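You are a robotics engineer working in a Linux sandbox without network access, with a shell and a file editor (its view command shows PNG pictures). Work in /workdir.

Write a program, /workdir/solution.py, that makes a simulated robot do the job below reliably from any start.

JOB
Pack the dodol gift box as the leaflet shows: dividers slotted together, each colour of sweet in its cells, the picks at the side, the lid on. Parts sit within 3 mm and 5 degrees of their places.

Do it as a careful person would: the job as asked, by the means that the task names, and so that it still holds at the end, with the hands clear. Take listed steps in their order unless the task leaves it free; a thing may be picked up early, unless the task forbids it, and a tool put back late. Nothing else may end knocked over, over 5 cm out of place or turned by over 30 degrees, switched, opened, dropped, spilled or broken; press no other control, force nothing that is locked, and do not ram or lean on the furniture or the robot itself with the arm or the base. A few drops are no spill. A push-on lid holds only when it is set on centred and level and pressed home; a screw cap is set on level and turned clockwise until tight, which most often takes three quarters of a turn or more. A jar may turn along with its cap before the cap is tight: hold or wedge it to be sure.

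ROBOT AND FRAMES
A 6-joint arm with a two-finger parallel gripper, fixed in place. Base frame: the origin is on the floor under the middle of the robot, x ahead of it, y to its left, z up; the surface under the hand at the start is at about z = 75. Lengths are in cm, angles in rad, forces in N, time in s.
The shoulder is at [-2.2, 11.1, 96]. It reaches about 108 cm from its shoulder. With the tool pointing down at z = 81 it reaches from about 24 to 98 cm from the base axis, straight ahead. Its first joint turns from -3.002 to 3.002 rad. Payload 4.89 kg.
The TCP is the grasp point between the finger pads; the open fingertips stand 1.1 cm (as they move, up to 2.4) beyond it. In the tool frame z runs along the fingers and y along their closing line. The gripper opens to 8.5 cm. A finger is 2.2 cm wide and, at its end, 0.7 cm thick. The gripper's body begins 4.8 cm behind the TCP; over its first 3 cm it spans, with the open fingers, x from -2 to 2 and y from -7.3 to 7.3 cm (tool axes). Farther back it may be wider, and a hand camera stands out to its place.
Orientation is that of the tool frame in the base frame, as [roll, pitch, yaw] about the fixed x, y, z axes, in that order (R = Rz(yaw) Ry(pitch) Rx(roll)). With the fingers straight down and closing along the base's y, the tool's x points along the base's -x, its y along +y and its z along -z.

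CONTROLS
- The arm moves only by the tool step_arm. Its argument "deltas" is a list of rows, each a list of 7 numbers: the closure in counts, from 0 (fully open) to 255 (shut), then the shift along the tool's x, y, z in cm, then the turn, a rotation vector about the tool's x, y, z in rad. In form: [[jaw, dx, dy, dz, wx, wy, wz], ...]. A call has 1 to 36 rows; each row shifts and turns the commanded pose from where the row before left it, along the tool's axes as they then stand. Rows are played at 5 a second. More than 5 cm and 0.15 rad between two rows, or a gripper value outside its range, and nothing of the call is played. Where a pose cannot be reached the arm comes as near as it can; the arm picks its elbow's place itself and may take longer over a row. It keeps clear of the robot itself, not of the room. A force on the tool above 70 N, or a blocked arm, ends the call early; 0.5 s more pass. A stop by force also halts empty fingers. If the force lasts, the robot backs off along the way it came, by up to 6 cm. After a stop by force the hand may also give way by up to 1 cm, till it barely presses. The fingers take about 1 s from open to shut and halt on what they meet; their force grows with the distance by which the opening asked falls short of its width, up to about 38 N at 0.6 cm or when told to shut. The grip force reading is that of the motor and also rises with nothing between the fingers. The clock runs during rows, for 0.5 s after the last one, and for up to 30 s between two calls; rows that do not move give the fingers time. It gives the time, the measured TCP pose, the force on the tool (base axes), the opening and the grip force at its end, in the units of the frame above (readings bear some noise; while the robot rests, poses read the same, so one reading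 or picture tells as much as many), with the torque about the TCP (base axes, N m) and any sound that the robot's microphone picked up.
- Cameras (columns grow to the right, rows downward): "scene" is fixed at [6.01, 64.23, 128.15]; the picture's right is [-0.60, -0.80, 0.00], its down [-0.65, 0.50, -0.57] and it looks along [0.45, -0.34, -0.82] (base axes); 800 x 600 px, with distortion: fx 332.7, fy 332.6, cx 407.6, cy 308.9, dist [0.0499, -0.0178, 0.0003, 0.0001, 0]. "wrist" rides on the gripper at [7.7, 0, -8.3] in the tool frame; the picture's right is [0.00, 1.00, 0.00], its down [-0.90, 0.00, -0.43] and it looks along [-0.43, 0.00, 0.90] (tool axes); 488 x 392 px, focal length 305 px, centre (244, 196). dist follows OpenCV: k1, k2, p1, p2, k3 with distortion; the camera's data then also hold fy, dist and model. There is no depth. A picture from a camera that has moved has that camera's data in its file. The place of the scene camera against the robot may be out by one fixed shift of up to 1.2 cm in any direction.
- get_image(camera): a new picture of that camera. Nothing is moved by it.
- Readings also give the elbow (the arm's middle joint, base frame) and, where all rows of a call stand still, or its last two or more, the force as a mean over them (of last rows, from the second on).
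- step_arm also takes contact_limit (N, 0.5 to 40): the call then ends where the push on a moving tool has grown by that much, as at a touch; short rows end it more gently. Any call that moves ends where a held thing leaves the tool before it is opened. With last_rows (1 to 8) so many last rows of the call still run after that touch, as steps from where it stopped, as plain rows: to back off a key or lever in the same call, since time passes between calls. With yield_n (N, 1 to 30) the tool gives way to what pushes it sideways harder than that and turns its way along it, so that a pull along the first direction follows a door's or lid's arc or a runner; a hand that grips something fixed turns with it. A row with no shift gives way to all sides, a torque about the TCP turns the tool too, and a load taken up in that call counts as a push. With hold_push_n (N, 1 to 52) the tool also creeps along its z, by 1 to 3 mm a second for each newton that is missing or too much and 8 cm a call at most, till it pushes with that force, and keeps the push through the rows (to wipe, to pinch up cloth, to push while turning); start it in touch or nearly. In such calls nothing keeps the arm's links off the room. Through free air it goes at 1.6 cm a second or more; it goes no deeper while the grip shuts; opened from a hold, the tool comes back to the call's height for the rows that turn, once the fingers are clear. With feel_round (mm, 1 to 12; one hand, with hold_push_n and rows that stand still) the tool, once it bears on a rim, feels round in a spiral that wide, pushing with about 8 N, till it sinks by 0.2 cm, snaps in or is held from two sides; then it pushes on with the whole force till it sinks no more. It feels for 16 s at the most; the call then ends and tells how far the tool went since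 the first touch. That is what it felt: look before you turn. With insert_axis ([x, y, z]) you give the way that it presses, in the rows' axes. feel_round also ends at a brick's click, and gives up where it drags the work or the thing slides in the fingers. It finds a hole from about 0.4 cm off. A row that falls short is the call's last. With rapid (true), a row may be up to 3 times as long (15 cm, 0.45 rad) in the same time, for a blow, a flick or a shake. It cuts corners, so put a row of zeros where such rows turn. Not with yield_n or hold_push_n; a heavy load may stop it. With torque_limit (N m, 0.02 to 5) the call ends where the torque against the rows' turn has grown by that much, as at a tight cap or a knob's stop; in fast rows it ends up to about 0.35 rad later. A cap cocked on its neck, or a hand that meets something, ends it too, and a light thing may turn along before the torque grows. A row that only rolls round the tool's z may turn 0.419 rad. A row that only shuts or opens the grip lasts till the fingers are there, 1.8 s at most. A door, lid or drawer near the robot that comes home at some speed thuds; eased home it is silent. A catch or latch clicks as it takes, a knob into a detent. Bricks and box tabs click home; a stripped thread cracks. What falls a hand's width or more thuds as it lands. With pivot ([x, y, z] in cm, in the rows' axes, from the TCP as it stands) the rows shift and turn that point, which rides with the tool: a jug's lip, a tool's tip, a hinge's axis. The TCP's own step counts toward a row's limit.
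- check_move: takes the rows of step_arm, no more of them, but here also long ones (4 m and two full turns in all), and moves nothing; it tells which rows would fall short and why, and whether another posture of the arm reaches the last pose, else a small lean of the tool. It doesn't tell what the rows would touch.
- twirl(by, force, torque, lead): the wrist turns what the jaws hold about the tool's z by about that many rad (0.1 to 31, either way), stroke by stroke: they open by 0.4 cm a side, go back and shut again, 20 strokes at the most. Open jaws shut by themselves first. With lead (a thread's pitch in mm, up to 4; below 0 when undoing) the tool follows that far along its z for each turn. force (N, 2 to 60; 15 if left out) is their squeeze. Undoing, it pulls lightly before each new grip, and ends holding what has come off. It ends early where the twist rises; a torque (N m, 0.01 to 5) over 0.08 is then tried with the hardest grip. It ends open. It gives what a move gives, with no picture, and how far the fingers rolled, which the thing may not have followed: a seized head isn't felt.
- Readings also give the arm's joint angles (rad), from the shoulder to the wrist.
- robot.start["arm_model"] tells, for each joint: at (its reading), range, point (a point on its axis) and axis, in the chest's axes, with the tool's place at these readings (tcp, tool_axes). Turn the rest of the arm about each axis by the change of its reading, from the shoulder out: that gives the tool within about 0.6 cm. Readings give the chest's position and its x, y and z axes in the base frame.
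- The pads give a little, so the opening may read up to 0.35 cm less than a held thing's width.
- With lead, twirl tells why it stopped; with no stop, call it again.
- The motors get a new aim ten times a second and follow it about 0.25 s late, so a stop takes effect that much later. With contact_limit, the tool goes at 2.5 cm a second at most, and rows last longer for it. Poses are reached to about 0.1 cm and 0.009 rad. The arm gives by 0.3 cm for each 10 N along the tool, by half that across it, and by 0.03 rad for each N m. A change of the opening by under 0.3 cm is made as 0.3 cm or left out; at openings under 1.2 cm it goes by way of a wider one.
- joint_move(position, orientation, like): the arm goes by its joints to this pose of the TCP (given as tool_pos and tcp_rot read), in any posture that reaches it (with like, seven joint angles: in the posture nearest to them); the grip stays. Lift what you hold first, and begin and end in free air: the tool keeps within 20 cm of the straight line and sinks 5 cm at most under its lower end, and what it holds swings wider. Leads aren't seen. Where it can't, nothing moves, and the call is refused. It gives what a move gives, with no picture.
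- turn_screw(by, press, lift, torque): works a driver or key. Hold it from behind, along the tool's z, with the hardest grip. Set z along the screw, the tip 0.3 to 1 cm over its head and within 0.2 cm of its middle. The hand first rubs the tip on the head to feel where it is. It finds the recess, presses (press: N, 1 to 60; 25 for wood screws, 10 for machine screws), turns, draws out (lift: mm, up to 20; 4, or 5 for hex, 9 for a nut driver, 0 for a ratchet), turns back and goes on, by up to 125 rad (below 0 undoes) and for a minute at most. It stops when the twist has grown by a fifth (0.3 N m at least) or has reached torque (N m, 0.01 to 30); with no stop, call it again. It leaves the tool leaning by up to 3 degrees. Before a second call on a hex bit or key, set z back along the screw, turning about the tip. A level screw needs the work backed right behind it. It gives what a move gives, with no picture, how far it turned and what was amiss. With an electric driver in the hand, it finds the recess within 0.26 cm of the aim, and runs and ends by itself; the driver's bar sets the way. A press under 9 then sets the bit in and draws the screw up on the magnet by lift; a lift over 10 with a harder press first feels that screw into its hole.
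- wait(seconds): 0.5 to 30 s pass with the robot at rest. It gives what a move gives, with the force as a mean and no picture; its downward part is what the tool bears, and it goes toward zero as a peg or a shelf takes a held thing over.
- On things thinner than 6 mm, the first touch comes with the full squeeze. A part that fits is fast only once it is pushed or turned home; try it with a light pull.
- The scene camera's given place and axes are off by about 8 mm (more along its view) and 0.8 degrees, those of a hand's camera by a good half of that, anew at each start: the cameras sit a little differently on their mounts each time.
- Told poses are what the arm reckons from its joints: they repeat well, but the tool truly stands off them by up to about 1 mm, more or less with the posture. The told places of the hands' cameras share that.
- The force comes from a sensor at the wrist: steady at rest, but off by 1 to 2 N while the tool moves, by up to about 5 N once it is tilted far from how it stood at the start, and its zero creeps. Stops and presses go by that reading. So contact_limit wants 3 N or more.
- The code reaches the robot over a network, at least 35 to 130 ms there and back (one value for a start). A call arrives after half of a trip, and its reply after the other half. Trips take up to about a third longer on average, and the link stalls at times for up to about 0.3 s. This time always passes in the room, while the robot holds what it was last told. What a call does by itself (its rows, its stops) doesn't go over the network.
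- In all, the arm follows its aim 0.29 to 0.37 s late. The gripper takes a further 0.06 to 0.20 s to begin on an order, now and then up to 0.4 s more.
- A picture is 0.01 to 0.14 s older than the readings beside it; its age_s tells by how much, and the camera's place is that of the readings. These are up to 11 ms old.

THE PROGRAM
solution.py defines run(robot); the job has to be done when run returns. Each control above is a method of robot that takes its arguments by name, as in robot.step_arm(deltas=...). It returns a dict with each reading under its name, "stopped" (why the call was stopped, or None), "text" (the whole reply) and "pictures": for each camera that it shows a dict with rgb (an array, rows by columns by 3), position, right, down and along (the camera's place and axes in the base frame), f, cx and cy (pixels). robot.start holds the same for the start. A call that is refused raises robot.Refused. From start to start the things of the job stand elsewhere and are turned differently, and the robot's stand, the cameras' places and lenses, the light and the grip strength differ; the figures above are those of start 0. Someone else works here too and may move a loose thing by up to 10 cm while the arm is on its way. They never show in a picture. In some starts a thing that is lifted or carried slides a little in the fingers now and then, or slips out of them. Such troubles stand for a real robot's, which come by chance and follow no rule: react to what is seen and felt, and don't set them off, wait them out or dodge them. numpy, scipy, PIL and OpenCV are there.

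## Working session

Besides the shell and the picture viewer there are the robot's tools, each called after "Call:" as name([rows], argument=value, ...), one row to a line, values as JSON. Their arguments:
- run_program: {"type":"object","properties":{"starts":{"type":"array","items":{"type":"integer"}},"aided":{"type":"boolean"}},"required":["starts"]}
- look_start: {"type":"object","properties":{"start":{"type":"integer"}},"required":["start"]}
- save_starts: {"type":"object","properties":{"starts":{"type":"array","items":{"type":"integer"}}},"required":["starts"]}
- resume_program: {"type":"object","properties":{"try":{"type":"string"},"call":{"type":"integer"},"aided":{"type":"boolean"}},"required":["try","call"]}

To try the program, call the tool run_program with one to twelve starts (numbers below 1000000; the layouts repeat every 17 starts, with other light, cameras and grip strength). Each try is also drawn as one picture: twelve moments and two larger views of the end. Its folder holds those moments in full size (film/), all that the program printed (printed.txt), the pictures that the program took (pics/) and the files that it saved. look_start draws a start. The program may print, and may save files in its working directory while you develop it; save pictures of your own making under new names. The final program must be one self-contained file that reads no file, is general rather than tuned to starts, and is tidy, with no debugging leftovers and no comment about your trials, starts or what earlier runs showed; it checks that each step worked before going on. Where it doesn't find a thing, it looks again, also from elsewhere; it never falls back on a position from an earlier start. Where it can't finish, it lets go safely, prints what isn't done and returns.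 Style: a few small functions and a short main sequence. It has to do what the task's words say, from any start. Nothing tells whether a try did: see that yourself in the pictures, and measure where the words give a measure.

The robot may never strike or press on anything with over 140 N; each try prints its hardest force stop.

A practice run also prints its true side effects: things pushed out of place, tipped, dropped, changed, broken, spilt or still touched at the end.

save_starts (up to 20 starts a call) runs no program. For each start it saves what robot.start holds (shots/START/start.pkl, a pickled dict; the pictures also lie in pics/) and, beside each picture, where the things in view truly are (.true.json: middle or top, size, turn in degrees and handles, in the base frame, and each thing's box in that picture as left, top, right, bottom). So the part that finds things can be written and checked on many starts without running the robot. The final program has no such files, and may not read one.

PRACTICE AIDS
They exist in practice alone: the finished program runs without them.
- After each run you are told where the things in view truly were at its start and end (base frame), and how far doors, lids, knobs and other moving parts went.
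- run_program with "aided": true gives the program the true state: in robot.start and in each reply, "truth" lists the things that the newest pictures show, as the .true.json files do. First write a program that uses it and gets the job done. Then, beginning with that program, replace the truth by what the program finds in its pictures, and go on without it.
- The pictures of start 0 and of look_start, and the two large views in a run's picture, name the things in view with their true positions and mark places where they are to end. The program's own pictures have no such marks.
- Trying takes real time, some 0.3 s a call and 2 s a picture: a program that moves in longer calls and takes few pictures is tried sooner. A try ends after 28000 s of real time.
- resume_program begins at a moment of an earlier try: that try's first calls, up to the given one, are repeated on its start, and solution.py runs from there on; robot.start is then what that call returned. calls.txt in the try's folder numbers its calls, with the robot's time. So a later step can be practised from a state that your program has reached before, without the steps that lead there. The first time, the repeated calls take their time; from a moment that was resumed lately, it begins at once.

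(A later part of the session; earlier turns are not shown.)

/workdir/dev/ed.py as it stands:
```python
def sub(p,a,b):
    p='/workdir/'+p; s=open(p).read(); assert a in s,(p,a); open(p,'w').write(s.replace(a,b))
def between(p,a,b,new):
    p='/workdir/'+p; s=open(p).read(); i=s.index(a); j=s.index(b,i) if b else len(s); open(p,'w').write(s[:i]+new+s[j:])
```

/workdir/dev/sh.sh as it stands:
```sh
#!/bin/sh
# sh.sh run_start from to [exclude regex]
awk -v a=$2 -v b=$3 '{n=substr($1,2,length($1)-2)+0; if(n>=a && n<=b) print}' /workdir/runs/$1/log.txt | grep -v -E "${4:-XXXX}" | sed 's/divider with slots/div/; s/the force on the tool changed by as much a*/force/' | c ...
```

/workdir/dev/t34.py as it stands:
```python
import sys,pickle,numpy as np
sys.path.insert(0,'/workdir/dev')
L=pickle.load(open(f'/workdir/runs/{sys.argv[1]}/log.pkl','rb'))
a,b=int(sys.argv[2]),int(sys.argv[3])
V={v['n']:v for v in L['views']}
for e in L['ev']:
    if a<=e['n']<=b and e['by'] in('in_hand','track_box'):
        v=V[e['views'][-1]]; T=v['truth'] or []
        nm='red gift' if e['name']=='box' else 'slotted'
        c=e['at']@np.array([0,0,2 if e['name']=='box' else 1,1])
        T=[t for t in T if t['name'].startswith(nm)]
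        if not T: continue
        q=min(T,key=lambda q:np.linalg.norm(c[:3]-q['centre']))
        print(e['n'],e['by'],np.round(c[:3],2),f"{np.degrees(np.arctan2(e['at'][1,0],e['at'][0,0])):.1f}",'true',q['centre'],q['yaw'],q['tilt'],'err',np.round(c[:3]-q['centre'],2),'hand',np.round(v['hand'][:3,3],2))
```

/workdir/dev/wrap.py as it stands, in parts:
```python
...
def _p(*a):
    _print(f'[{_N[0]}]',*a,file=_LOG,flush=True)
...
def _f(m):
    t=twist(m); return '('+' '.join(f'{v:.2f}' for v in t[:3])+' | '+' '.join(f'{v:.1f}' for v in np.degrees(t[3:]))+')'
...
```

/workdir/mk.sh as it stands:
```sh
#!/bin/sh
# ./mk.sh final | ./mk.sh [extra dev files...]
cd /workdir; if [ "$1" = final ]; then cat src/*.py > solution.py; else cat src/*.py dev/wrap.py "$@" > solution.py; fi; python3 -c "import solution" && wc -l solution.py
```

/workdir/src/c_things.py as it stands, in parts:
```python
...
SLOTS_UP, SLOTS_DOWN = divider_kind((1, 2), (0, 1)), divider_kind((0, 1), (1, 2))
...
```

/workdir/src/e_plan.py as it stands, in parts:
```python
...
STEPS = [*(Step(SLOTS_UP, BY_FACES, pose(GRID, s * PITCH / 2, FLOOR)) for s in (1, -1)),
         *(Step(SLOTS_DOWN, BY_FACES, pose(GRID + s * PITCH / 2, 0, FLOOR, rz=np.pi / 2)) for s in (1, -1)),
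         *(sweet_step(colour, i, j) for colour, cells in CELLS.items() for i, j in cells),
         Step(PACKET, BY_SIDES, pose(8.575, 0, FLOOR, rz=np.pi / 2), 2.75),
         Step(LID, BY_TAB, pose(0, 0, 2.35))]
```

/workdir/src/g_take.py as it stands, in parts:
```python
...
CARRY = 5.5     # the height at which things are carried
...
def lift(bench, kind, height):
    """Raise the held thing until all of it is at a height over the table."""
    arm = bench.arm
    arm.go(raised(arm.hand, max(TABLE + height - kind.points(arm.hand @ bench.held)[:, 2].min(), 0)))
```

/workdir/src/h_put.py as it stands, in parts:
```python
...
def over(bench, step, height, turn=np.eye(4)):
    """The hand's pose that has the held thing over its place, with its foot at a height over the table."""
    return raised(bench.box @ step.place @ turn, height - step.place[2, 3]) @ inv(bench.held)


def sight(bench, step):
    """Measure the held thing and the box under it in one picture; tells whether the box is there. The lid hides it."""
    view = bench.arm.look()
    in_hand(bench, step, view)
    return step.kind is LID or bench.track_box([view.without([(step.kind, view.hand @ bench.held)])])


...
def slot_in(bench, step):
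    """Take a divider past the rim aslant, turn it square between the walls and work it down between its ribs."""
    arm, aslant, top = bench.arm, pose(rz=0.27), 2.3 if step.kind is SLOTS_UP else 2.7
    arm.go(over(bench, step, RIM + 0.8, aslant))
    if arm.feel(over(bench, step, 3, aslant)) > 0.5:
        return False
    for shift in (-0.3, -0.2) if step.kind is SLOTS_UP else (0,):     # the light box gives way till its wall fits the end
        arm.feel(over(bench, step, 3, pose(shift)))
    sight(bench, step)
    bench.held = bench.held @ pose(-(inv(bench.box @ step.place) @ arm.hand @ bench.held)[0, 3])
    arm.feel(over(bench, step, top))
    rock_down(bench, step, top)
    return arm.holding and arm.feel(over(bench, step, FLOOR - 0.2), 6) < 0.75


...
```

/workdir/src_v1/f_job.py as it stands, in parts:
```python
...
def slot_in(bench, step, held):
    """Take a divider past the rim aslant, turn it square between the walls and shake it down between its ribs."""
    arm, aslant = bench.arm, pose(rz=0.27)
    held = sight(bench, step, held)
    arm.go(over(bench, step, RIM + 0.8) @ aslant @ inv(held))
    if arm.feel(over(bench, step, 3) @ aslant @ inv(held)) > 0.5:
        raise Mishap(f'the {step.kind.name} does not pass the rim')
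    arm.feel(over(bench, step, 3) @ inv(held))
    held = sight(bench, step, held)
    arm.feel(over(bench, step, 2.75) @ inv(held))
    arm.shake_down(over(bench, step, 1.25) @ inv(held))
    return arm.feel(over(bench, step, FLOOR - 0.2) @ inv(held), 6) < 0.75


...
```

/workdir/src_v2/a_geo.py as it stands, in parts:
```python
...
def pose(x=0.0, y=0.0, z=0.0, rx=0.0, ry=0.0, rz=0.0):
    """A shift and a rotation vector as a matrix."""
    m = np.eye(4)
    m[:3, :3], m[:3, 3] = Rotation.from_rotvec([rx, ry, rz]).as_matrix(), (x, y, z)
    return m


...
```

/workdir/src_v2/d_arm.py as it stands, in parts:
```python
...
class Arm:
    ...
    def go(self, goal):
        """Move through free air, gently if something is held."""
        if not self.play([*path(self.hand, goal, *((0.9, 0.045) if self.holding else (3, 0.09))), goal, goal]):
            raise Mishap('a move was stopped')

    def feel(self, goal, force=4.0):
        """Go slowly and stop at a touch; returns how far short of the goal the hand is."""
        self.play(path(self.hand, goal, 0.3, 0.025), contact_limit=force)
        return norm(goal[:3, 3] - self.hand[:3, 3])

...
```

```bash
cd /workdir; python3 dev/verdict.py '036_*'; cat dev/sum.py; python3 dev/sum.py '036_*' | cut -c1-900
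```

```text
036_start105 worst 0.24 cm 3 deg OK | The box is packed.
036_start109 worst 0.18 cm 3 deg OK | The box is packed.
036_start110 worst 0.20 cm 3 deg OK | The box is packed.
036_start111 worst 0.16 cm 4 deg OK | The box is packed.
036_start112 worst 0.16 cm 4 deg OK | The box is packed.
036_start113 worst 0.20 cm 5 deg #5(d0.05 z0.0 y5 t0) | The box is packed.
036_start114 worst 0.21 cm 2 deg OK | The box is packed.
036_start115 worst 0.19 cm 3 deg OK | The box is packed.
036_start116 worst 0.12 cm 3 deg OK | The box is packed.
# compact story of each run: only the rounds that were not plain
import sys,re,glob
for d in sorted(glob.glob('/workdir/runs/'+sys.argv[1])):
    rounds=[]; 
    for l in open(d+'/log.txt'):
        m=re.match(r'\[(\d+)\] +(\S+) ?(.*)',l)
        if not m: rounds[-1][2].append('TRACE '+l.strip()[-80:]); continue
        n,k,r=m.groups()
        if k=='work_on': rounds.append((r.split()[1],n,[]))
        elif not rounds: continue
        elif k=='MISHAP': rounds[-1][2].append('!'+re.sub(r'in (\w+) (the )?',r'\1:',r,count=1).replace('a move was stopped','stop'))
        elif k=='STOP' and 'changed by' not in r: rounds[-1][2].append('SLIP' if 'left the tool' in r else 'BLOCK' if 'blocked' in r else 'FORCE')
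        elif k=='choose_grip' and not r.startswith('usual'): rounds[-1][2].append(r.split()[0]+'/'+r.split()[4])
        elif k in('stand_aside','lay_on_corner','slide','find_box','INJECT'): rounds[-1][2].append(k+(' '+r if k=='INJECT' else ''))
        elif k=='survey' and len(rounds)>1: rounds[-1][2].append(k)
        elif k=='LOW': rounds[-1][2].append('low'+r.split()[0])
        elif k=='PRINT' and r.startswith('Not'): rounds[-1][2].append('NOT DONE')
    print(d.split('/')[-1],len(rounds),'rounds:',' | '.join(f'{s}[{n}] '+' '.join(e) for s,n,e in rounds if e))
036_start105 32 rounds: #0[20] SLIP !place:stop | #0[42] EDGES/t0 lay_on_corner SLIP !lay:stop | #0[64] EDGES/t31 lay_on_corner | #0[89] FACES/t50 stand_aside SLIP !lay:stop | #0[111] low0.35 EDGES/t7 lay_on_corner | #0[136] FACES/t50 stand_aside | #6[461] slide | #10[665] slide | #13[833] slide
036_start109 28 rounds: #0[20] SLIP !pick:stop | #1[85] !place:divider did not go in stand_aside | #4[307] slide | #5[332] CUP/t18 stand_aside | #6[406] CUP/t23 stand_aside | #9[555] CUP/t14 stand_aside | #9[762] slide
036_start110 29 rounds: #2[108] SLIP !place:stop | #2[130] FACES/t5 SLIP !pick:stop | #2[150] FACES/t5 stand_aside | #4[306] slide | #5[332] CUP/t3 stand_aside | #6[399] CUP/t17 stand_aside | #7[508] slide | #10[656] slide
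036_start111 29 rounds: #4[232] slide | #5[298] slide | #6[364] slide | #10[510] CUP/t8 stand_aside | #13[668] !pick:fingers missed the packet of picks
036_start112 25 rounds: #5[283] slide | #7[407] slide | #10[568] slide
036_start113 24 rounds: #0[20] low0.74 | #1[64] !place:divider did not go in stand_aside | #6[357] slide | #10[503] CUP/t3 !pick:fingers missed the purple sweet | #12[640] slide | #13[680] survey
036_start114 25 rounds: #6[280] CUP/t10 stand_aside | #7[389] slide | #9[494] slide | #14[712] SLIP !pick:stop
036_start115 25 rounds: #10[504] slide | #14[693] !place:lid did not go in stand_aside
036_start116 31 rounds: #0[20] !place:divider did not go in stand_aside | #2[156] SLIP !pick:stop | #4[301] slide | #5[332] CUP/t10 stand_aside | #6[450] slide | #7[519] slide | #9[634] slide | #11[741] slide
```

```bash
cd /workdir && sh dev/sh.sh 036_start109 100 130 | cut -c1-190; python3 dev/t34.py 036_start109 100 135; echo; sh dev/sh.sh 036_start113 80 110 | cut -c1-190; python3 dev/t34.py 036_start113 80 110; echo; sh dev/sh.sh 036_start116 36 65 | cut -c1-190; python3 dev/t34.py 036_start116 36 70
```

```text
[101] grip 0.00 gap 0.27 36.8N
[103]   fit in_hand up [103] 0.93 moved (-0.14 -0.08 0.00 | 0.0 0.0 0.3)
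[103] pick held (0.84 0.02 -3.29 | -0.2 -0.6 -179.6)
[103] place 
[105]   fit in_hand up [105] 0.96 moved (-0.00 -0.02 0.00 | 0.0 0.0 0.2)
[105]   fit track_box box [105] 0.89 moved (-0.02 0.01 0.00 | 0.0 0.0 -0.0)
[110]   fit in_hand up [110] 0.97 moved (0.00 -0.00 0.00 | -0.0 0.0 0.0)
[110]   fit track_box box [110] 0.85 moved (-0.13 0.01 0.00 | 0.0 0.0 -0.4)
[111]   STOP stopped in row 3: force t 236.4 [67.83, 29.35, 80.76] F [0.0, 0.7, 2.0] T [-0.1, -0.01, 0.01] gap 0.27
[114]   STOP stopped in row 30: force t 259.1 [68.01, 29.25, 79.79] F [-0.1, 1.1, 2.1] T [-0.12, 0.0, 0.02] gap 0.27
[114] rock_down z 4.79 F [-0.1, 1.1, 2.1]
[115]   STOP stopped in row 3: force t 260.2 [68.03, 29.26, 79.79] F [0.0, 0.9, 1.5] T [-0.14, 0.02, 0.02] gap 0.27
[115] feel short 1.30 z 4.79 F [0.0, 0.9, 1.5]
[115] MISHAP in place the divider did not go in
[115] PRINT Trying again: the divider did not go in.
[115] recover 
[116] stand_aside 
[120]   STOP stopped in row 9: force t 275.3 [42.78, 29.16, 79.3] F [0.0, 0.0, 1.1] T [-0.01, -0.01, 0.03] gap 0.31
[120] feel short 1.21 z 4.30 F [0.0, 0.0, 1.1]
[123] lay at 43.5,29.7,1.0 y-146 t0
[123] work_on ======= #1 up t 279.6
103 in_hand [60.98 58.67 81.5 ] -89.2 true [60.9, 58.7, 81.4] -90.0 1 err [ 0.08 -0.03  0.1 ] hand [61.02 57.82 83.78]
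105 in_hand [67.82 29.96 81.44] -85.0 true [67.7, 29.9, 81.3] -86.0 0 err [0.12 0.06 0.14] hand [67.94 29.12 83.73]
105 track_box [70.81 29.   77.  ] -85.1 true [70.6, 28.9, 77.0] -86.0 0 err [0.21 0.1  0.  ] hand [67.94 29.12 83.73]
110 in_hand [67.96 30.12 79.  ] -85.1 true [67.8, 30.1, 78.9] -86.0 0 err [0.16 0.02 0.1 ] hand [68.08 29.29 81.29]
110 track_box [70.81 29.14 77.  ] -85.5 true [70.7, 29.1, 77.0] -86.0 0 err [0.11 0.04 0.  ] hand [68.08 29.29 81.29]
133 track_box [71.12 28.95 77.  ] -85.9 true [70.9, 28.9, 77.0] -86.0 0 err [0.22 0.05 0.  ] hand [67.44 28.66 93.04]

[80] grip 0.00 gap 0.28 17.8N
[82]   fit in_hand up [82] 0.95 moved (-0.24 0.21 0.00 | 0.0 0.0 -0.2)
[82] pick held (0.65 0.19 -3.30 | -0.0 -0.1 -0.3)
[82] place 
[85]   fit in_hand up [85] 0.95 moved (-0.02 -0.01 0.00 | 0.0 -0.0 -0.0)
[85]   fit track_box box [85] 0.87 moved (0.00 0.09 0.00 | 0.0 0.0 0.0)
[90]   fit in_hand up [90] 0.95 moved (0.00 -0.00 0.00 | -0.0 -0.0 -0.0)
[90]   fit track_box box [90] 0.91 moved (-0.08 0.05 0.00 | 0.0 0.0 -0.3)
[91] feel short 0.26 z 5.67 F [-1.0, 0.0, 0.4]
[94] rock_down z 4.51 F [0.3, 1.4, 5.1]
[95]   STOP stopped in row 3: force t 227.1 [61.57, 9.82, 79.44] F [-0.1, 0.8, 0.7] T [-0.12, 0.01, 0.0] gap 0.28
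[95] feel short 0.96 z 4.44 F [-0.1, 0.8, 0.7]
[95] MISHAP in place the divider did not go in
[95] PRINT Trying again: the divider did not go in.
[95] recover 
[96] stand_aside 
[100]   STOP stopped in row 10: force t 242.2 [36.05, 12.27, 79.0] F [-0.8, -0.1, -0.1] T [0.0, -0.11, 0.02] gap 0.28
[100] feel short 0.91 z 4.00 F [-0.8, -0.1, -0.1]
[103] lay at 36.4,12.6,0.7 y18 t0
[103] work_on ======= #1 up t 245.9
82 in_hand [50.25 43.81 81.52] 89.7 true [50.4, 43.7, 81.5] -90.0 1 err [-0.15  0.11  0.02] hand [50.39 43.17 83.82]
85 in_hand [61.78 10.63 81.48] 77.1 true [61.9, 10.5, 81.4] -103.0 0 err [-0.12  0.13  0.08] hand [61.82  9.97 83.77]
85 track_box [59.1  12.39 77.  ] 77.2 true [59.2, 12.3, 77.0] 77.0 0 err [-0.1   0.09  0.  ] hand [61.82  9.97 83.77]
90 in_hand [61.62 10.61 78.96] 77.2 true [61.8, 10.5, 78.9] -103.0 0 err [-0.18  0.11  0.06] hand [61.65  9.95 81.26]
90 track_box [59.03 12.32 77.  ] 76.9 true [59.2, 12.2, 77.0] 77.0 0 err [-0.17  0.12  0.  ] hand [61.65  9.95 81.26]

[36] grip 0.00 gap 0.29 27.7N
[38]   fit in_hand up [38] 0.92 moved (-0.02 0.06 0.00 | -0.0 -0.0 0.3)
[38] pick held (0.76 -0.04 -3.31 | -0.5 -0.2 -179.6)
[38] place 
[41]   fit in_hand up [41] 0.98 moved (0.11 0.02 0.00 | 0.0 -0.0 -0.1)
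[41]   fit track_box box [41] 0.89 moved (0.03 -0.00 0.00 | 0.0 0.0 0.1)
[46]   fit in_hand up [46] 0.95 moved (-0.02 0.00 -0.00 | -0.0 -0.0 -0.1)
[46]   fit track_box box [46] 0.86 moved (-0.33 0.10 0.00 | 0.0 0.0 -0.0)
[47]   STOP stopped in row 3: force t 109.9 [60.76, 15.25, 80.71] F [-0.1, 0.1, 0.8] T [-0.02, 0.0, 0.01] gap 0.29
[50]   STOP stopped in row 12: force t 128.4 [60.87, 14.94, 79.8] F [-0.4, 0.7, 1.2] T [-0.26, -0.19, -0.01] gap 0.32
[50] rock_down z 4.80 F [-0.4, 0.7, 1.2]
[51]   STOP stopped in row 3: force t 129.5 [60.83, 14.99, 79.78] F [-0.3, 0.3, 0.1] T [-0.05, -0.04, 0.0] gap 0.32
[51] feel short 1.30 z 4.78 F [-0.3, 0.3, 0.1]
[51] MISHAP in place the divider did not go in
[51] PRINT Trying again: the divider did not go in.
[51] recover 
[52] stand_aside 
[56]   STOP stopped in row 8: force t 143.9 [40.02, 21.93, 79.27] F [-0.4, 0.4, 0.2] T [-0.07, -0.08, 0.0] gap 0.32
[56] feel short 1.16 z 4.27 F [-0.4, 0.4, 0.2]
[59] lay at 40.3,21.2,1.0 y119 t0
[59] work_on ======= #0 up t 148.0
38 in_hand [46.38 52.89 81.46] -89.6 true [46.5, 52.9, 81.5] -90.0 0 err [-0.12 -0.01 -0.04] hand [46.35 52.11 83.76]
41 in_hand [61.12 15.36 81.4 ] -166.3 true [61.2, 15.5, 81.4] -167.0 0 err [-0.08 -0.14  0.  ] hand [60.45 15.26 83.71]
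41 track_box [59.32 17.87 77.  ] -166.3 true [59.4, 17.9, 77.0] -167.0 0 err [-0.08 -0.03  0.  ] hand [60.45 15.26 83.71]
46 in_hand [61.42 15.45 78.94] -166.1 true [61.5, 15.5, 78.9] -166.0 0 err [-0.08 -0.05  0.04] hand [60.75 15.34 81.25]
46 track_box [59.67 17.85 77.  ] -166.3 true [59.8, 17.9, 77.0] -167.0 0 err [-0.13 -0.05  0.  ] hand [60.75 15.34 81.25]
69 track_box [59.64 17.89 77.  ] -166.6 true [59.7, 17.9, 77.0] -167.0 0 err [-0.06 -0.01  0.  ] hand [60.82 14.14 93.11]
```

```bash
cd /workdir && PYTHONPATH=dev python3 - <<'EOF'
from ed import *
p='src/h_put.py'
sub(p,'''    arm, aslant, top = bench.arm, pose(rz=0.27), 2.3 if step.kind is SLOTS_UP else 2.7
''','''    arm, aslant = bench.arm, pose(rz=0.27)
    top, nudge = (2.3, 0.18) if step.kind is SLOTS_UP else (2.7, 0)     # one end is kept on its wall, so the other clears the low one
''')
sub(p,'''    for shift in (-0.3, -0.2) if step.kind is SLOTS_UP else (0,):     # the light box gives way till its wall fits the end
        arm.feel(over(bench, step, 3, pose(shift)))
''','''    arm.feel(over(bench, step, 3, pose(-nudge)))
''')
sub(p,'bench.held @ pose(-(inv(bench.box','bench.held @ pose(nudge - (inv(bench.box')
EOF
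cat > dev/x22.py <<'EOF'
del STEPS[2:]
_slot=slot_in; _inh=in_hand; _B=[0]
def in_hand(bench,step,view):
    _inh(bench,step,view); bench.held=bench.held@pose(_B[0])
def slot_in(bench,step):
    for b in (0,0.15,-0.15,-0.2,0.2) if step is STEPS[0] else (-0.1,0.1,-0.2,0):
        _B[0]=b; bench.arm.go(over(bench,step,CARRY)); sight(bench,step); b0=bench.box
        ok=_slot(bench,step); _B[0]=0; _p('TRIAL',b,ok,_f(inv(b0)@bench.box))
        if not ok: return False
        last=bench.arm.hand; lift(bench,step.kind,CARRY)
    bench.arm.go(over(bench,step,CARRY)); sight(bench,step); ok=_slot(bench,step); _p('TRIAL last',ok); return ok
EOF
./mk.sh dev/x22.py
```

```text
1360 solution.py
```

Call:
run_program(starts=[109,113,116,105], aided=true)

```text
start 109: the program ran to its end; ended at 588 s after 218 calls; force stops 0; side effects: none; picture: runs/037_start109/film.png
truly, at the start (base frame, cm): red gift box middle [70.4, 28.9, 77.0], turned -85.0 degrees; slotted card divider middle [56.5, 58.7, 76.8], turned -90.0 degrees; slotted card divider middle [60.5, 58.7, 76.8], turned -90.0 degrees; slotted card divider middle [64.5, 58.7, 76.8], turned -90.0 degrees; slotted card divider middle [68.5, 58.7, 76.8], turned -90.0 degrees; brown soursop sweet middle [83.2, 65.7, 77.3], turned 60.0 degrees; brown soursop sweet middle [76.2, 69.5, 77.3], turned 166.0 degrees; brown soursop sweet middle [59.5, 11.4, 77.3], turned 145.0 degrees; green pandan sweet middle [84.3, 57.7, 77.3], turned -168.0 degrees; green pandan sweet middle [74.0, 58.7, 77.3], turned 98.0 degrees; green pandan sweet middle [59.1, -6.9, 77.3], turned -17.0 degrees; purple yam sweet middle [78.7, 47.2, 77.3], turned -145.0 degrees; purple yam sweet middle [72.4, 44.0, 77.0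], turned -74.0 degrees; purple yam sweet middle [61.0, -14.3, 77.3], turned -21.0 degrees; bamboo pick packet middle [47.5, 4.8, 75.8], turned -126.0 degrees; window lid middle [76.3, 0.9, 77.9], turned -94.0 degrees
truly, at the end (base frame, cm): red gift box middle [72.7, 29.9, 77.0], turned -89.0 degrees; slotted card divider middle [75.6, 31.1, 76.4], turned -89.0 degrees; slotted card divider middle [69.9, 31.0, 76.4], turned -89.0 degrees; slotted card divider middle [64.6, 58.7, 76.8], turned -90.0 degrees; slotted card divider middle [68.6, 58.7, 76.8], turned -90.0 degrees; brown soursop sweet middle [83.3, 65.7, 77.3], turned 60.0 degrees; brown soursop sweet middle [76.3, 69.5, 77.3], turned 166.0 degrees; brown soursop sweet middle [59.5, 11.4, 77.3], turned 145.0 degrees; green pandan sweet middle [84.4, 57.7, 77.3], turned -168.0 degrees; green pandan sweet middle [74.1, 58.7, 77.3], turned 98.0 degrees; green pandan sweet middle [59.1, -6.9, 77.3], turned -17.0 degrees; purple yam sweet middle [78.8, 47.2, 77.3], turned -145.0 degrees; purple yam sweet middle [72.5, 44.0, 77.0], turned -75.0 degrees; purple yam sweet middle [61.0, -14.3, 77.3], turned -21.0 degrees; bamboo pick packet middle [47.5, 4.8, 75.8], turned -126.0 degrees; window lid middle [76.3, 0.9, 77.9], turned -94.0 degrees
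The box is packed.

start 113: the program ran to its end; ended at 579 s after 219 calls; force stops 0; side effects: none; picture: runs/037_start113/film.png
truly, at the start (base frame, cm): red gift box middle [59.0, 12.2, 77.0], turned 77.0 degrees; slotted card divider middle [46.5, 43.7, 76.8], turned -90.0 degrees; slotted card divider middle [50.5, 43.7, 76.8], turned -90.0 degrees; slotted card divider middle [54.5, 43.7, 76.8], turned -90.0 degrees; slotted card divider middle [58.5, 43.7, 76.8], turned -90.0 degrees; brown soursop sweet middle [66.7, 51.2, 77.3], turned -34.0 degrees; brown soursop sweet middle [64.0, 58.1, 77.0], turned -93.0 degrees; brown soursop sweet middle [51.0, -7.7, 77.3], turned -168.0 degrees; green pandan sweet middle [73.8, 41.6, 77.3], turned -155.0 degrees; green pandan sweet middle [64.0, 43.7, 77.3], turned 98.0 degrees; green pandan sweet middle [38.5, -15.1, 76.5], turned -91.0 degrees; purple yam sweet middle [73.9, 32.4, 77.3], turned -49.0 degrees; purple yam sweet middle [64.7, 28.4, 76.8], turned -123.0 degrees; purple yam sweet middle [47.8, -30.6, 77.0], turned -24.0 degrees; bamboo pick packet middle [38.0, -1.9, 75.8], turned 37.0 degrees; window lid middle [65.0, -16.2, 77.9], turned -90.0 degrees
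truly, at the end (base frame, cm): red gift box middle [59.6, 11.7, 77.0], turned 79.0 degrees; slotted card divider middle [56.6, 11.0, 76.4], turned -101.0 degrees; slotted card divider middle [62.1, 10.0, 76.4], turned -101.0 degrees; slotted card divider middle [54.5, 43.7, 76.8], turned -90.0 degrees; slotted card divider middle [58.5, 43.7, 76.8], turned -90.0 degrees; brown soursop sweet middle [66.7, 51.2, 77.3], turned -34.0 degrees; brown soursop sweet middle [64.0, 58.1, 77.0], turned -93.0 degrees; brown soursop sweet middle [51.0, -7.7, 77.3], turned -168.0 degrees; green pandan sweet middle [73.8, 41.6, 77.3], turned -155.0 degrees; green pandan sweet middle [64.0, 43.7, 77.3], turned 98.0 degrees; green pandan sweet middle [38.5, -15.1, 76.5], turned -91.0 degrees; purple yam sweet middle [73.9, 32.4, 77.3], turned -49.0 degrees; purple yam sweet middle [64.7, 28.4, 76.8], turned -123.0 degrees; purple yam sweet middle [47.8, -30.6, 77.0], turned -24.0 degrees; bamboo pick packet middle [38.0, -1.9, 75.8], turned 37.0 degrees; window lid middle [65.0, -16.2, 77.9], turned -90.0 degrees
The box is packed.

start 116: the program ran to its end; ended at 797 s after 324 calls; force stops 0; side effects: none; picture: runs/037_start116/film.png
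truly, at the start (base frame, cm): red gift box middle [59.4, 17.9, 77.0], turned -167.0 degrees; slotted card divider middle [46.5, 52.8, 76.8], turned -90.0 degrees; slotted card divider middle [50.5, 52.8, 76.8], turned -90.0 degrees; slotted card divider middle [54.5, 52.8, 76.8], turned -90.0 degrees; slotted card divider middle [58.5, 52.8, 76.8], turned -90.0 degrees; brown soursop sweet middle [71.1, 61.2, 77.3], turned -90.0 degrees; brown soursop sweet middle [64.8, 67.1, 77.0], turned 174.0 degrees; brown soursop sweet middle [50.9, 1.8, 77.3], turned 80.0 degrees; green pandan sweet middle [71.9, 53.6, 77.3], turned -5.0 degrees; green pandan sweet middle [64.0, 58.1, 77.3], turned -7.0 degrees; green pandan sweet middle [40.2, 4.8, 76.5], turned -145.0 degrees; purple yam sweet middle [71.9, 41.0, 77.3], turned 123.0 degrees; purple yam sweet middle [65.6, 39.4, 77.3], turned 14.0 degrees; purple yam sweet middle [37.0, -13.5, 76.5], turned 29.0 degrees; bamboo pick packet middle [46.7, -9.1, 76.6], turned -92.0 degrees; window lid middle [65.9, -9.8, 77.9], turned -92.0 degrees
truly, at the end (base frame, cm): red gift box middle [64.6, 19.7, 77.0], turned -168.0 degrees; slotted card divider middle [66.4, 17.1, 76.4], turned -168.0 degrees; slotted card divider middle [65.2, 22.8, 76.4], turned -168.0 degrees; slotted card divider middle [54.4, 52.8, 76.8], turned -90.0 degrees; slotted card divider middle [58.4, 52.8, 76.8], turned -90.0 degrees; brown soursop sweet middle [70.9, 61.2, 77.3], turned -90.0 degrees; brown soursop sweet middle [64.7, 67.1, 77.0], turned 174.0 degrees; brown soursop sweet middle [50.9, 1.8, 77.3], turned 80.0 degrees; green pandan sweet middle [71.8, 53.6, 77.3], turned -5.0 degrees; green pandan sweet middle [63.9, 58.1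, 77.3], turned -7.0 degrees; green pandan sweet middle [40.2, 4.8, 76.5], turned -145.0 degrees; purple yam sweet middle [71.8, 41.0, 77.3], turned 123.0 degrees; purple yam sweet middle [65.5, 39.3, 77.3], turned 14.0 degrees; purple yam sweet middle [37.0, -13.5, 76.5], turned 29.0 degrees; bamboo pick packet middle [46.7, -9.1, 76.6], turned -92.0 degrees; window lid middle [65.9, -9.8, 77.9], turned -92.0 degrees
The box is packed.

start 105: the program ran to its end; ended at 497 s after 206 calls; force stops 0; side effects: none; picture: runs/037_start105/film.png
truly, at the start (base frame, cm): red gift box middle [75.8, 5.9, 77.0], turned 180.0 degrees; slotted card divider middle [56.5, 38.7, 76.8], turned -90.0 degrees; slotted card divider middle [60.5, 38.7, 76.8], turned -90.0 degrees; slotted card divider middle [64.5, 38.7, 76.8], turned -90.0 degrees; slotted card divider middle [68.5, 38.7, 76.8], turned -90.0 degrees; brown soursop sweet middle [82.5, 51.4, 77.3], turned -92.0 degrees; brown soursop sweet middle [74.0, 47.2, 77.3], turned 51.0 degrees; brown soursop sweet middle [60.8, -12.4, 77.3], turned -169.0 degrees; green pandan sweet middle [84.7, 40.5, 77.3], turned -133.0 degrees; green pandan sweet middle [77.6, 39.3, 77.3], turned -169.0 degrees; green pandan sweet middle [54.1, -18.1, 77.3], turned -107.0 degrees; purple yam sweet middle [82.9, 19.9, 76.5], turned 57.0 degrees; purple yam sweet middle [78.6, 30.2, 77.3], turned 93.0 degrees; purple yam sweet middle [54.7, -31.4, 77.3], turned -67.0 degrees; bamboo pick packet middle [51.0, -7.8, 76.2], turned -67.0 degrees; window lid middle [74.6, -21.1, 77.9], turned -91.0 degrees
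truly, at the end (base frame, cm): red gift box middle [78.1, 6.1, 77.0], turned 177.0 degrees; slotted card divider middle [79.2, 3.1, 76.4], turned 177.0 degrees; slotted card divider middle [79.5, 8.8, 76.4], turned 177.0 degrees; slotted card divider middle [64.5, 38.7, 76.8], turned -90.0 degrees; slotted card divider middle [68.5, 38.7, 76.8], turned -90.0 degrees; brown soursop sweet middle [82.5, 51.4, 77.3], turned -92.0 degrees; brown soursop sweet middle [74.0, 47.2, 77.3], turned 51.0 degrees; brown soursop sweet middle [60.8, -12.4, 77.3], turned -169.0 degrees; green pandan sweet middle [84.7, 40.5, 77.3], turned -133.0 degrees; green pandan sweet middle [77.6, 39.3, 77.3], turned -170.0 degrees; green pandan sweet middle [54.1, -18.1, 77.3], turned -107.0 degrees; purple yam sweet middle [82.9, 19.9, 76.5], turned 57.0 degrees; purple yam sweet middle [78.6, 30.2, 77.3], turned 93.0 degrees; purple yam sweet middle [54.7, -31.4, 77.3], turned -67.0 degrees; bamboo pick packet middle [51.0, -7.8, 76.2], turned -67.0 degrees; window lid middle [74.6, -21.1, 77.9], turned -91.0 degrees
The box is packed.
```

```bash
cd /workdir; for d in runs/037_*; do echo $d; grep -E "TRIAL|MISHAP|STOP" $d/log.txt | cut -c1-150 | sed 's/stopped in row//; s/the force on the tool changed by as much/force/'; done
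```

```text
runs/037_start105
[50]   STOP  8: the held thing left the tool; the commande t 128.2 [76.46, 2.53, 80.12] F [-0.2, 0.4, -0.2] T [-0.05, -0.03, -0.01] gap 
[50] TRIAL 0 False (0.01 -0.00 0.00 | 0.0 0.0 -0.0)
[50] MISHAP in place the divider did not go in
[95]   STOP  3: force a t 223.2 [76.68, 8.77, 79.68] F [-0.8, 0.1, 2.8] T [-0.07, 0.1, 0.04] gap 0.27
[95] TRIAL -0.1 False (-0.04 0.00 0.00 | 0.0 0.0 -0.1)
[95] MISHAP in place the divider did not go in
[100]   STOP  9: force a t 238.9 [48.08, 5.86, 79.28] F [0.2, 0.6, 1.2] T [-0.03, -0.06, 0.0] gap 0.2
[144]   STOP  3: force a t 327.3 [77.07, 8.88, 78.79] F [0.1, 0.6, 1.6] T [-0.06, 0.12, -0.01] gap 0.
[144] TRIAL -0.1 True (-0.04 -0.01 0.00 | 0.0 0.0 -0.1)
[156]   STOP  3: force a t 364.4 [77.51, 8.91, 78.81] F [-0.1, 0.2, 1.1] T [-0.03, -0.03, 0.0] gap 0.
[156] TRIAL 0.1 True (-0.19 0.04 0.00 | 0.0 0.0 -0.6)
[168]   STOP  3: force a t 401.6 [77.79, 9.05, 78.76] F [0.1, 0.2, 0.2] T [-0.05, 0.03, 0.01] gap 0.2
[168] TRIAL -0.2 True (-0.04 0.02 0.00 | 0.0 0.0 -0.1)
[180]   STOP  3: force a t 438.9 [78.23, 8.93, 78.79] F [0.3, 0.7, 0.9] T [-0.08, -0.09, 0.0] gap 0.2
[180] TRIAL 0 True (-0.17 0.01 0.00 | 0.0 0.0 -0.5)
[192]   STOP  3: force a t 476.4 [78.72, 8.87, 78.78] F [-0.1, 0.7, 0.5] T [-0.08, -0.01, -0.02] gap 
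[192] TRIAL last True
runs/037_start109
[52]   STOP  3: force a t 141.8 [73.4, 29.6, 78.68] F [0.0, 0.3, 1.7] T [-0.05, 0.01, 0.03] gap 0.27
[52] TRIAL 0 True (0.02 0.01 0.00 | 0.0 0.0 0.0)
[64]   STOP  3: force a t 179.7 [73.71, 29.92, 78.69] F [-1.0, 0.3, 1.8] T [0.03, -0.1, 0.01] gap 0.2
[64] TRIAL 0.15 True (-0.21 0.06 0.00 | 0.0 0.0 -0.2)
[76] TRIAL -0.15 True (-0.02 -0.01 0.00 | 0.0 0.0 -0.2)
[88]   STOP  3: force a t 254.8 [74.05, 29.92, 78.69] F [-0.4, -0.2, 1.8] T [0.09, -0.09, 0.01] gap 0
[88] TRIAL -0.2 True (-0.01 0.01 0.00 | 0.0 0.0 -0.1)
[100]   STOP  3: force a t 292.7 [74.23, 30.26, 78.68] F [-0.7, -0.4, 0.9] T [0.04, -0.13, 0.03] gap 
[100] TRIAL 0.2 True (-0.21 0.06 0.00 | 0.0 0.0 -0.1)
[112] TRIAL last True
[156]   STOP  3: force a t 417.3 [68.93, 30.18, 78.68] F [0.5, 0.3, 1.7] T [-0.12, 0.01, -0.01] gap 0
[156] TRIAL -0.1 True (0.01 0.05 0.00 | 0.0 0.0 0.0)
[168]   STOP  3: force a t 455.3 [69.2, 30.3, 78.69] F [0.4, 0.4, 2.3] T [-0.05, 0.09, 0.01] gap 0.27
[168] TRIAL 0.1 True (-0.03 -0.00 0.00 | 0.0 0.0 -0.0)
[180] TRIAL -0.2 True (0.00 0.00 0.00 | 0.0 0.0 -0.1)
[192] TRIAL 0 True (-0.03 0.01 0.00 | 0.0 0.0 -0.2)
[204]   STOP  3: force a t 568.4 [69.89, 30.32, 78.67] F [0.0, 0.2, 0.8] T [0.01, -0.03, 0.02] gap 0.
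[204] TRIAL last True
runs/037_start113
[52]   STOP  3: force a t 142.3 [55.82, 10.78, 78.77] F [-0.8, 0.1, 0.5] T [0.0, -0.1, 0.02] gap 0.28
[52] TRIAL 0 True (-0.02 0.01 0.00 | 0.0 0.0 -0.2)
[64]   STOP  3: force a t 179.7 [55.87, 10.62, 78.77] F [-0.5, -0.3, 0.9] T [0.03, -0.07, 0.01] gap 0
[64] TRIAL 0.15 True (-0.06 -0.00 0.00 | 0.0 0.0 -0.2)
[76]   STOP  3: force a t 216.5 [55.97, 10.77, 78.73] F [-0.6, 0.3, 1.4] T [-0.02, -0.09, 0.03] gap 0
[76] TRIAL -0.15 True (-0.02 -0.04 0.00 | 0.0 0.0 -0.1)
[88]   STOP  3: force a t 254.2 [56.14, 10.93, 78.7] F [-0.7, -0.1, 0.6] T [0.07, -0.08, 0.05] gap 0.
[88] TRIAL -0.2 True (-0.03 -0.04 0.00 | 0.0 0.0 0.1)
[100]   STOP  3: force a t 291.2 [56.1, 10.63, 78.69] F [-0.3, -0.2, 0.4] T [-0.04, -0.05, 0.02] gap 
[100] TRIAL 0.2 True (-0.23 0.00 0.00 | 0.0 0.0 -0.1)
[112]   STOP  3: force a t 328.4 [56.15, 10.55, 78.66] F [-0.5, 0.2, 0.5] T [-0.01, -0.08, 0.0] gap 0
[112] TRIAL last True
[157]   STOP  3: force a t 413.1 [61.82, 9.34, 78.61] F [-1.0, 0.1, 0.2] T [-0.01, -0.14, 0.01] gap 0
[157] TRIAL -0.1 True (0.03 0.00 0.00 | 0.0 0.0 0.1)
[169]   STOP  3: force a t 450.0 [61.74, 9.14, 78.61] F [-0.5, -0.2, 0.5] T [0.04, -0.09, 0.0] gap 0.
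[169] TRIAL 0.1 True (-0.10 0.04 0.00 | 0.0 0.0 -0.1)
[181]   STOP  3: force a t 487.0 [61.82, 9.26, 78.61] F [-0.4, 0.4, 0.4] T [-0.09, -0.08, 0.04] gap 0
[181] TRIAL -0.2 True (0.01 0.00 0.00 | 0.0 0.0 0.0)
[193] TRIAL 0 True (0.02 -0.01 0.00 | 0.0 0.0 0.0)
[205]   STOP  3: force a t 560.9 [61.9, 9.28, 78.6] F [-0.3, 0.1, 0.2] T [0.02, -0.13, 0.0] gap 0.28
[205] TRIAL last True
runs/037_start116
[37]   STOP  6: the held thing left the tool; the commande t 91.2 [46.35, 52.01, 83.21] F [-0.1, 0.2, 0.2] T [-0.04, -0.03, 0.0] gap 0.0
[37] MISHAP in pick a move was stopped
[73]   STOP  3: force a t 167.9 [60.69, 15.27, 78.81] F [-0.2, 1.0, 1.5] T [-0.14, -0.11, 0.0] gap 0.
[73] TRIAL 0 True (-0.02 -0.02 0.00 | 0.0 0.0 0.1)
[85]   STOP  3: force a t 204.3 [61.2, 15.4, 78.81] F [-0.5, 0.9, 1.2] T [-0.12, -0.06, 0.02] gap 0.2
[85] TRIAL 0.15 True (-0.23 0.04 0.00 | 0.0 0.0 0.0)
[97]   STOP  3: force a t 240.3 [61.55, 15.55, 78.9] F [-0.7, 0.1, 1.2] T [-0.02, -0.11, 0.02] gap 0.
[97] TRIAL -0.15 True (-0.04 -0.03 0.00 | 0.0 0.0 0.2)
[109]   STOP  3: force a t 276.4 [61.86, 15.65, 78.91] F [-0.6, 0.2, 0.3] T [-0.04, -0.12, 0.01] gap 
[109] TRIAL -0.2 True (-0.01 -0.02 0.00 | 0.0 0.0 0.1)
[118]   STOP  23: the held thing left the tool; the command t 293.4 [62.44, 15.35, 80.33] F [-1.0, 0.3, 0.5] T [-0.07, -0.16, -0.01] gap
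[118] TRIAL 0.2 False (-0.19 0.05 0.00 | 0.0 0.0 -0.0)
[118] MISHAP in place the divider did not go in
[163]   STOP  3: force a t 381.8 [61.28, 21.57, 78.71] F [-0.4, 0.5, 0.8] T [-0.12, -0.07, 0.0] gap 0
[163] TRIAL -0.1 True (-0.03 0.04 0.00 | 0.0 0.0 -0.1)
[175]   STOP  3: force a t 418.1 [61.63, 21.62, 78.7] F [-0.4, 0.4, 1.4] T [-0.06, -0.02, 0.0] gap 0.
[175] TRIAL 0.1 True (-0.16 0.04 0.00 | 0.0 0.0 -0.4)
[187]   STOP  3: force a t 454.5 [61.9, 21.76, 78.88] F [-0.6, 0.7, 1.1] T [-0.11, -0.1, 0.01] gap 0.
[187] TRIAL -0.2 True (0.01 0.01 0.00 | 0.0 0.0 -0.0)
[199]   STOP  3: force a t 490.6 [62.28, 21.85, 78.89] F [-0.8, 0.3, 0.8] T [-0.03, -0.15, 0.0] gap 0
[199] TRIAL 0 True (-0.09 0.02 0.00 | 0.0 0.0 -0.3)
[211]   STOP  2: force a t 526.3 [62.67, 22.08, 79.35] F [-0.8, -0.4, 0.8] T [0.03, -0.14, -0.02] gap
[211] TRIAL last False
[211] MISHAP in place the divider did not go in
[217]   STOP  9: force a t 543.6 [44.08, 18.9, 78.94] F [-0.6, 0.0, 0.9] T [0.02, -0.12, 0.01] gap 0.
[262]   STOP  3: force a t 630.8 [63.18, 22.11, 78.63] F [-0.4, -0.1, 0.9] T [-0.02, -0.05, 0.0] gap 
[262] TRIAL -0.1 True (-0.11 0.01 0.00 | 0.0 0.0 -0.2)
[274] TRIAL 0.1 True (-0.20 0.05 0.00 | 0.0 0.0 -0.7)
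[286] TRIAL -0.2 True (-0.00 0.01 0.00 | 0.0 0.0 0.0)
[298] TRIAL 0 True (-0.08 0.03 0.00 | 0.0 0.0 -0.3)
[310] TRIAL last True
```

```bash
cd /workdir && sh dev/sh.sh 037_start105 78 96 | cut -c1-150; python3 dev/t34.py 037_start105 78 96; sh dev/sh.sh 037_start116 199 212 | cut -c1-150;  python3 dev/t34.py 037_start116 176 212
```

```text
[79] grip 0.00 gap 0.32 22.9N
[81]   fit in_hand up [81] 0.93 moved (-0.26 0.11 -0.00 | -0.0 -0.0 -0.0)
[81] pick held (1.10 -0.06 -3.35 | 0.5 0.3 -179.9)
[81] place 
[84]   fit in_hand up [84] 0.94 moved (0.17 0.02 -0.00 | -0.0 -0.0 -0.1)
[84]   fit track_box box [84] 0.88 moved (0.03 0.00 0.00 | 0.0 0.0 -0.1)
[86]   fit in_hand up [86] 0.95 moved (0.01 0.00 0.00 | -0.0 0.0 -0.0)
[86]   fit track_box box [86] 0.94 moved (-0.01 -0.00 0.00 | 0.0 0.0 0.1)
[90]   fit in_hand up [90] 0.90 moved (-0.09 0.00 0.00 | -0.0 -0.0 -0.0)
[90]   fit track_box box [90] 0.89 moved (-0.04 0.00 0.00 | 0.0 0.0 -0.1)
[94] rock_down z 4.67 F [-2.0, 1.8, 7.8]
[95]   STOP stopped in row 3: force t 223.2 [76.68, 8.77, 79.68] F [-0.8, 0.1, 2.8] T [-0.07, 0.1, 0.04] gap 0.27
[95] feel short 1.13 z 4.68 F [-0.8, 0.1, 2.8]
[95] TRIAL -0.1 False (-0.04 0.00 0.00 | 0.0 0.0 -0.1)
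[95] MISHAP in place the divider did not go in
[95] PRINT Trying again: the divider did not go in.
[95] recover 
[96] stand_aside 
81 in_hand [60.53 38.7  81.49] -90.3 true [60.6, 38.6, 81.5] -90.0 1 err [-0.07  0.1  -0.01] hand [60.4  37.61 83.84]
84 in_hand [77.01  8.6  81.5 ] 179.4 true [77.0, 8.7, 81.5] 179.0 0 err [ 0.01 -0.1  -0.  ] hand [76.1   8.7  83.85]
84 track_box [76.01  5.8  77.  ] 179.4 true [76.0, 5.9, 77.0] 180.0 0 err [ 0.01 -0.1   0.  ] hand [76.1   8.7  83.85]
86 in_hand [77.33  8.62 81.47] 179.3 true [77.3, 8.7, 81.5] 179.0 0 err [ 0.03 -0.08 -0.03] hand [76.43  8.73 83.83]
86 track_box [76.02  5.8  77.  ] 179.4 true [76.0, 5.9, 77.0] 180.0 0 err [ 0.02 -0.1   0.  ] hand [76.43  8.73 83.83]
90 in_hand [77.53  8.64 78.92] 179.4 true [77.3, 8.7, 78.9] 180.0 0 err [ 0.23 -0.06  0.02] hand [76.45  8.75 81.27]
90 track_box [76.06  5.8  77.  ] 179.3 true [76.0, 5.9, 77.0] 180.0 0 err [ 0.06 -0.1   0.  ] hand [76.45  8.75 81.27]
[199]   STOP stopped in row 3: force t 490.6 [62.28, 21.85, 78.89] F [-0.8, 0.3, 0.8] T [-0.03, -0.15, 0.0] gap 0.29
[199] feel short 0.42 z 3.89 F [-0.8, 0.3, 0.8]
[199] TRIAL 0 True (-0.09 0.02 0.00 | 0.0 0.0 -0.3)
[202]   fit in_hand up [202] 0.95 moved (-0.15 -0.00 0.00 | -0.0 -0.0 0.0)
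[202]   fit track_box box [202] 0.90 moved (-0.24 0.04 0.00 | 0.0 0.0 -0.1)
[206]   fit in_hand up [206] 0.95 moved (-0.02 -0.00 0.00 | -0.0 0.0 0.0)
[206]   fit track_box box [206] 0.87 moved (-0.16 0.05 0.00 | 0.0 0.0 -0.6)
[210] rock_down z 4.35 F [-0.5, -1.1, 3.1]
[211]   STOP stopped in row 2: force t 526.3 [62.67, 22.08, 79.35] F [-0.8, -0.4, 0.8] T [0.03, -0.14, -0.02] gap 0.29
[211] feel short 0.88 z 4.35 F [-0.8, -0.4, 0.8]
[211] TRIAL last False
[211] MISHAP in place the divider did not go in
[211] PRINT Trying again: the divider did not go in.
[211] recover 
[212] stand_aside 
178 in_hand [62.39 21.82 81.47] -166.4 true [62.5, 21.9, 81.5] -166.0 0 err [-0.11 -0.08 -0.03] hand [61.74 21.71 83.75]
178 track_box [61.84 18.66 77.  ] -166.3 true [61.9, 18.7, 77.0] -166.0 0 err [-0.06 -0.04  0.  ] hand [61.74 21.71 83.75]
182 in_hand [62.34 21.71 78.98] -166.3 true [62.4, 21.8, 79.0] -166.0 0 err [-0.06 -0.09 -0.02] hand [61.68 21.6  81.26]
182 track_box [61.84 18.64 77.  ] -166.4 true [61.9, 18.7, 77.0] -166.0 0 err [-0.06 -0.06  0.  ] hand [61.68 21.6  81.26]
190 in_hand [62.6  21.79 81.54] -166.5 true [62.7, 21.9, 81.3] -166.0 1 err [-0.1  -0.11  0.24] hand [61.9  21.67 83.83]
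190 track_box [62.11 18.9  77.  ] -166.4 true [62.2, 19.0, 77.0] -166.0 0 err [-0.09 -0.1   0.  ] hand [61.9  21.67 83.83]
194 in_hand [62.87 22.02 78.98] -166.1 true [62.8, 22.1, 78.8] -166.0 0 err [ 0.07 -0.08  0.18] hand [62.   21.85 81.26]
194 track_box [62.2  18.89 77.  ] -166.7 true [62.3, 19.0, 77.0] -166.0 0 err [-0.1  -0.11  0.  ] hand [62.   21.85 81.26]
202 in_hand [62.95 21.96 81.48] -167.0 true [63.1, 22.0, 81.3] -167.0 1 err [-0.15 -0.04  0.18] hand [62.23 21.86 83.76]
202 track_box [62.44 18.91 77.  ] -166.8 true [62.5, 19.0, 77.0] -167.0 0 err [-0.06 -0.09  0.  ] hand [62.23 21.86 83.76]
206 in_hand [63.22 22.01 79.01] -167.4 true [63.3, 22.1, 78.8] -167.0 1 err [-0.08 -0.09  0.21] hand [62.49 21.91 81.3 ]
206 track_box [62.61 18.9  77.  ] -167.4 true [62.7, 19.0, 77.0] -167.0 0 err [-0.09 -0.1   0.  ] hand [62.49 21.91 81.3 ]
```

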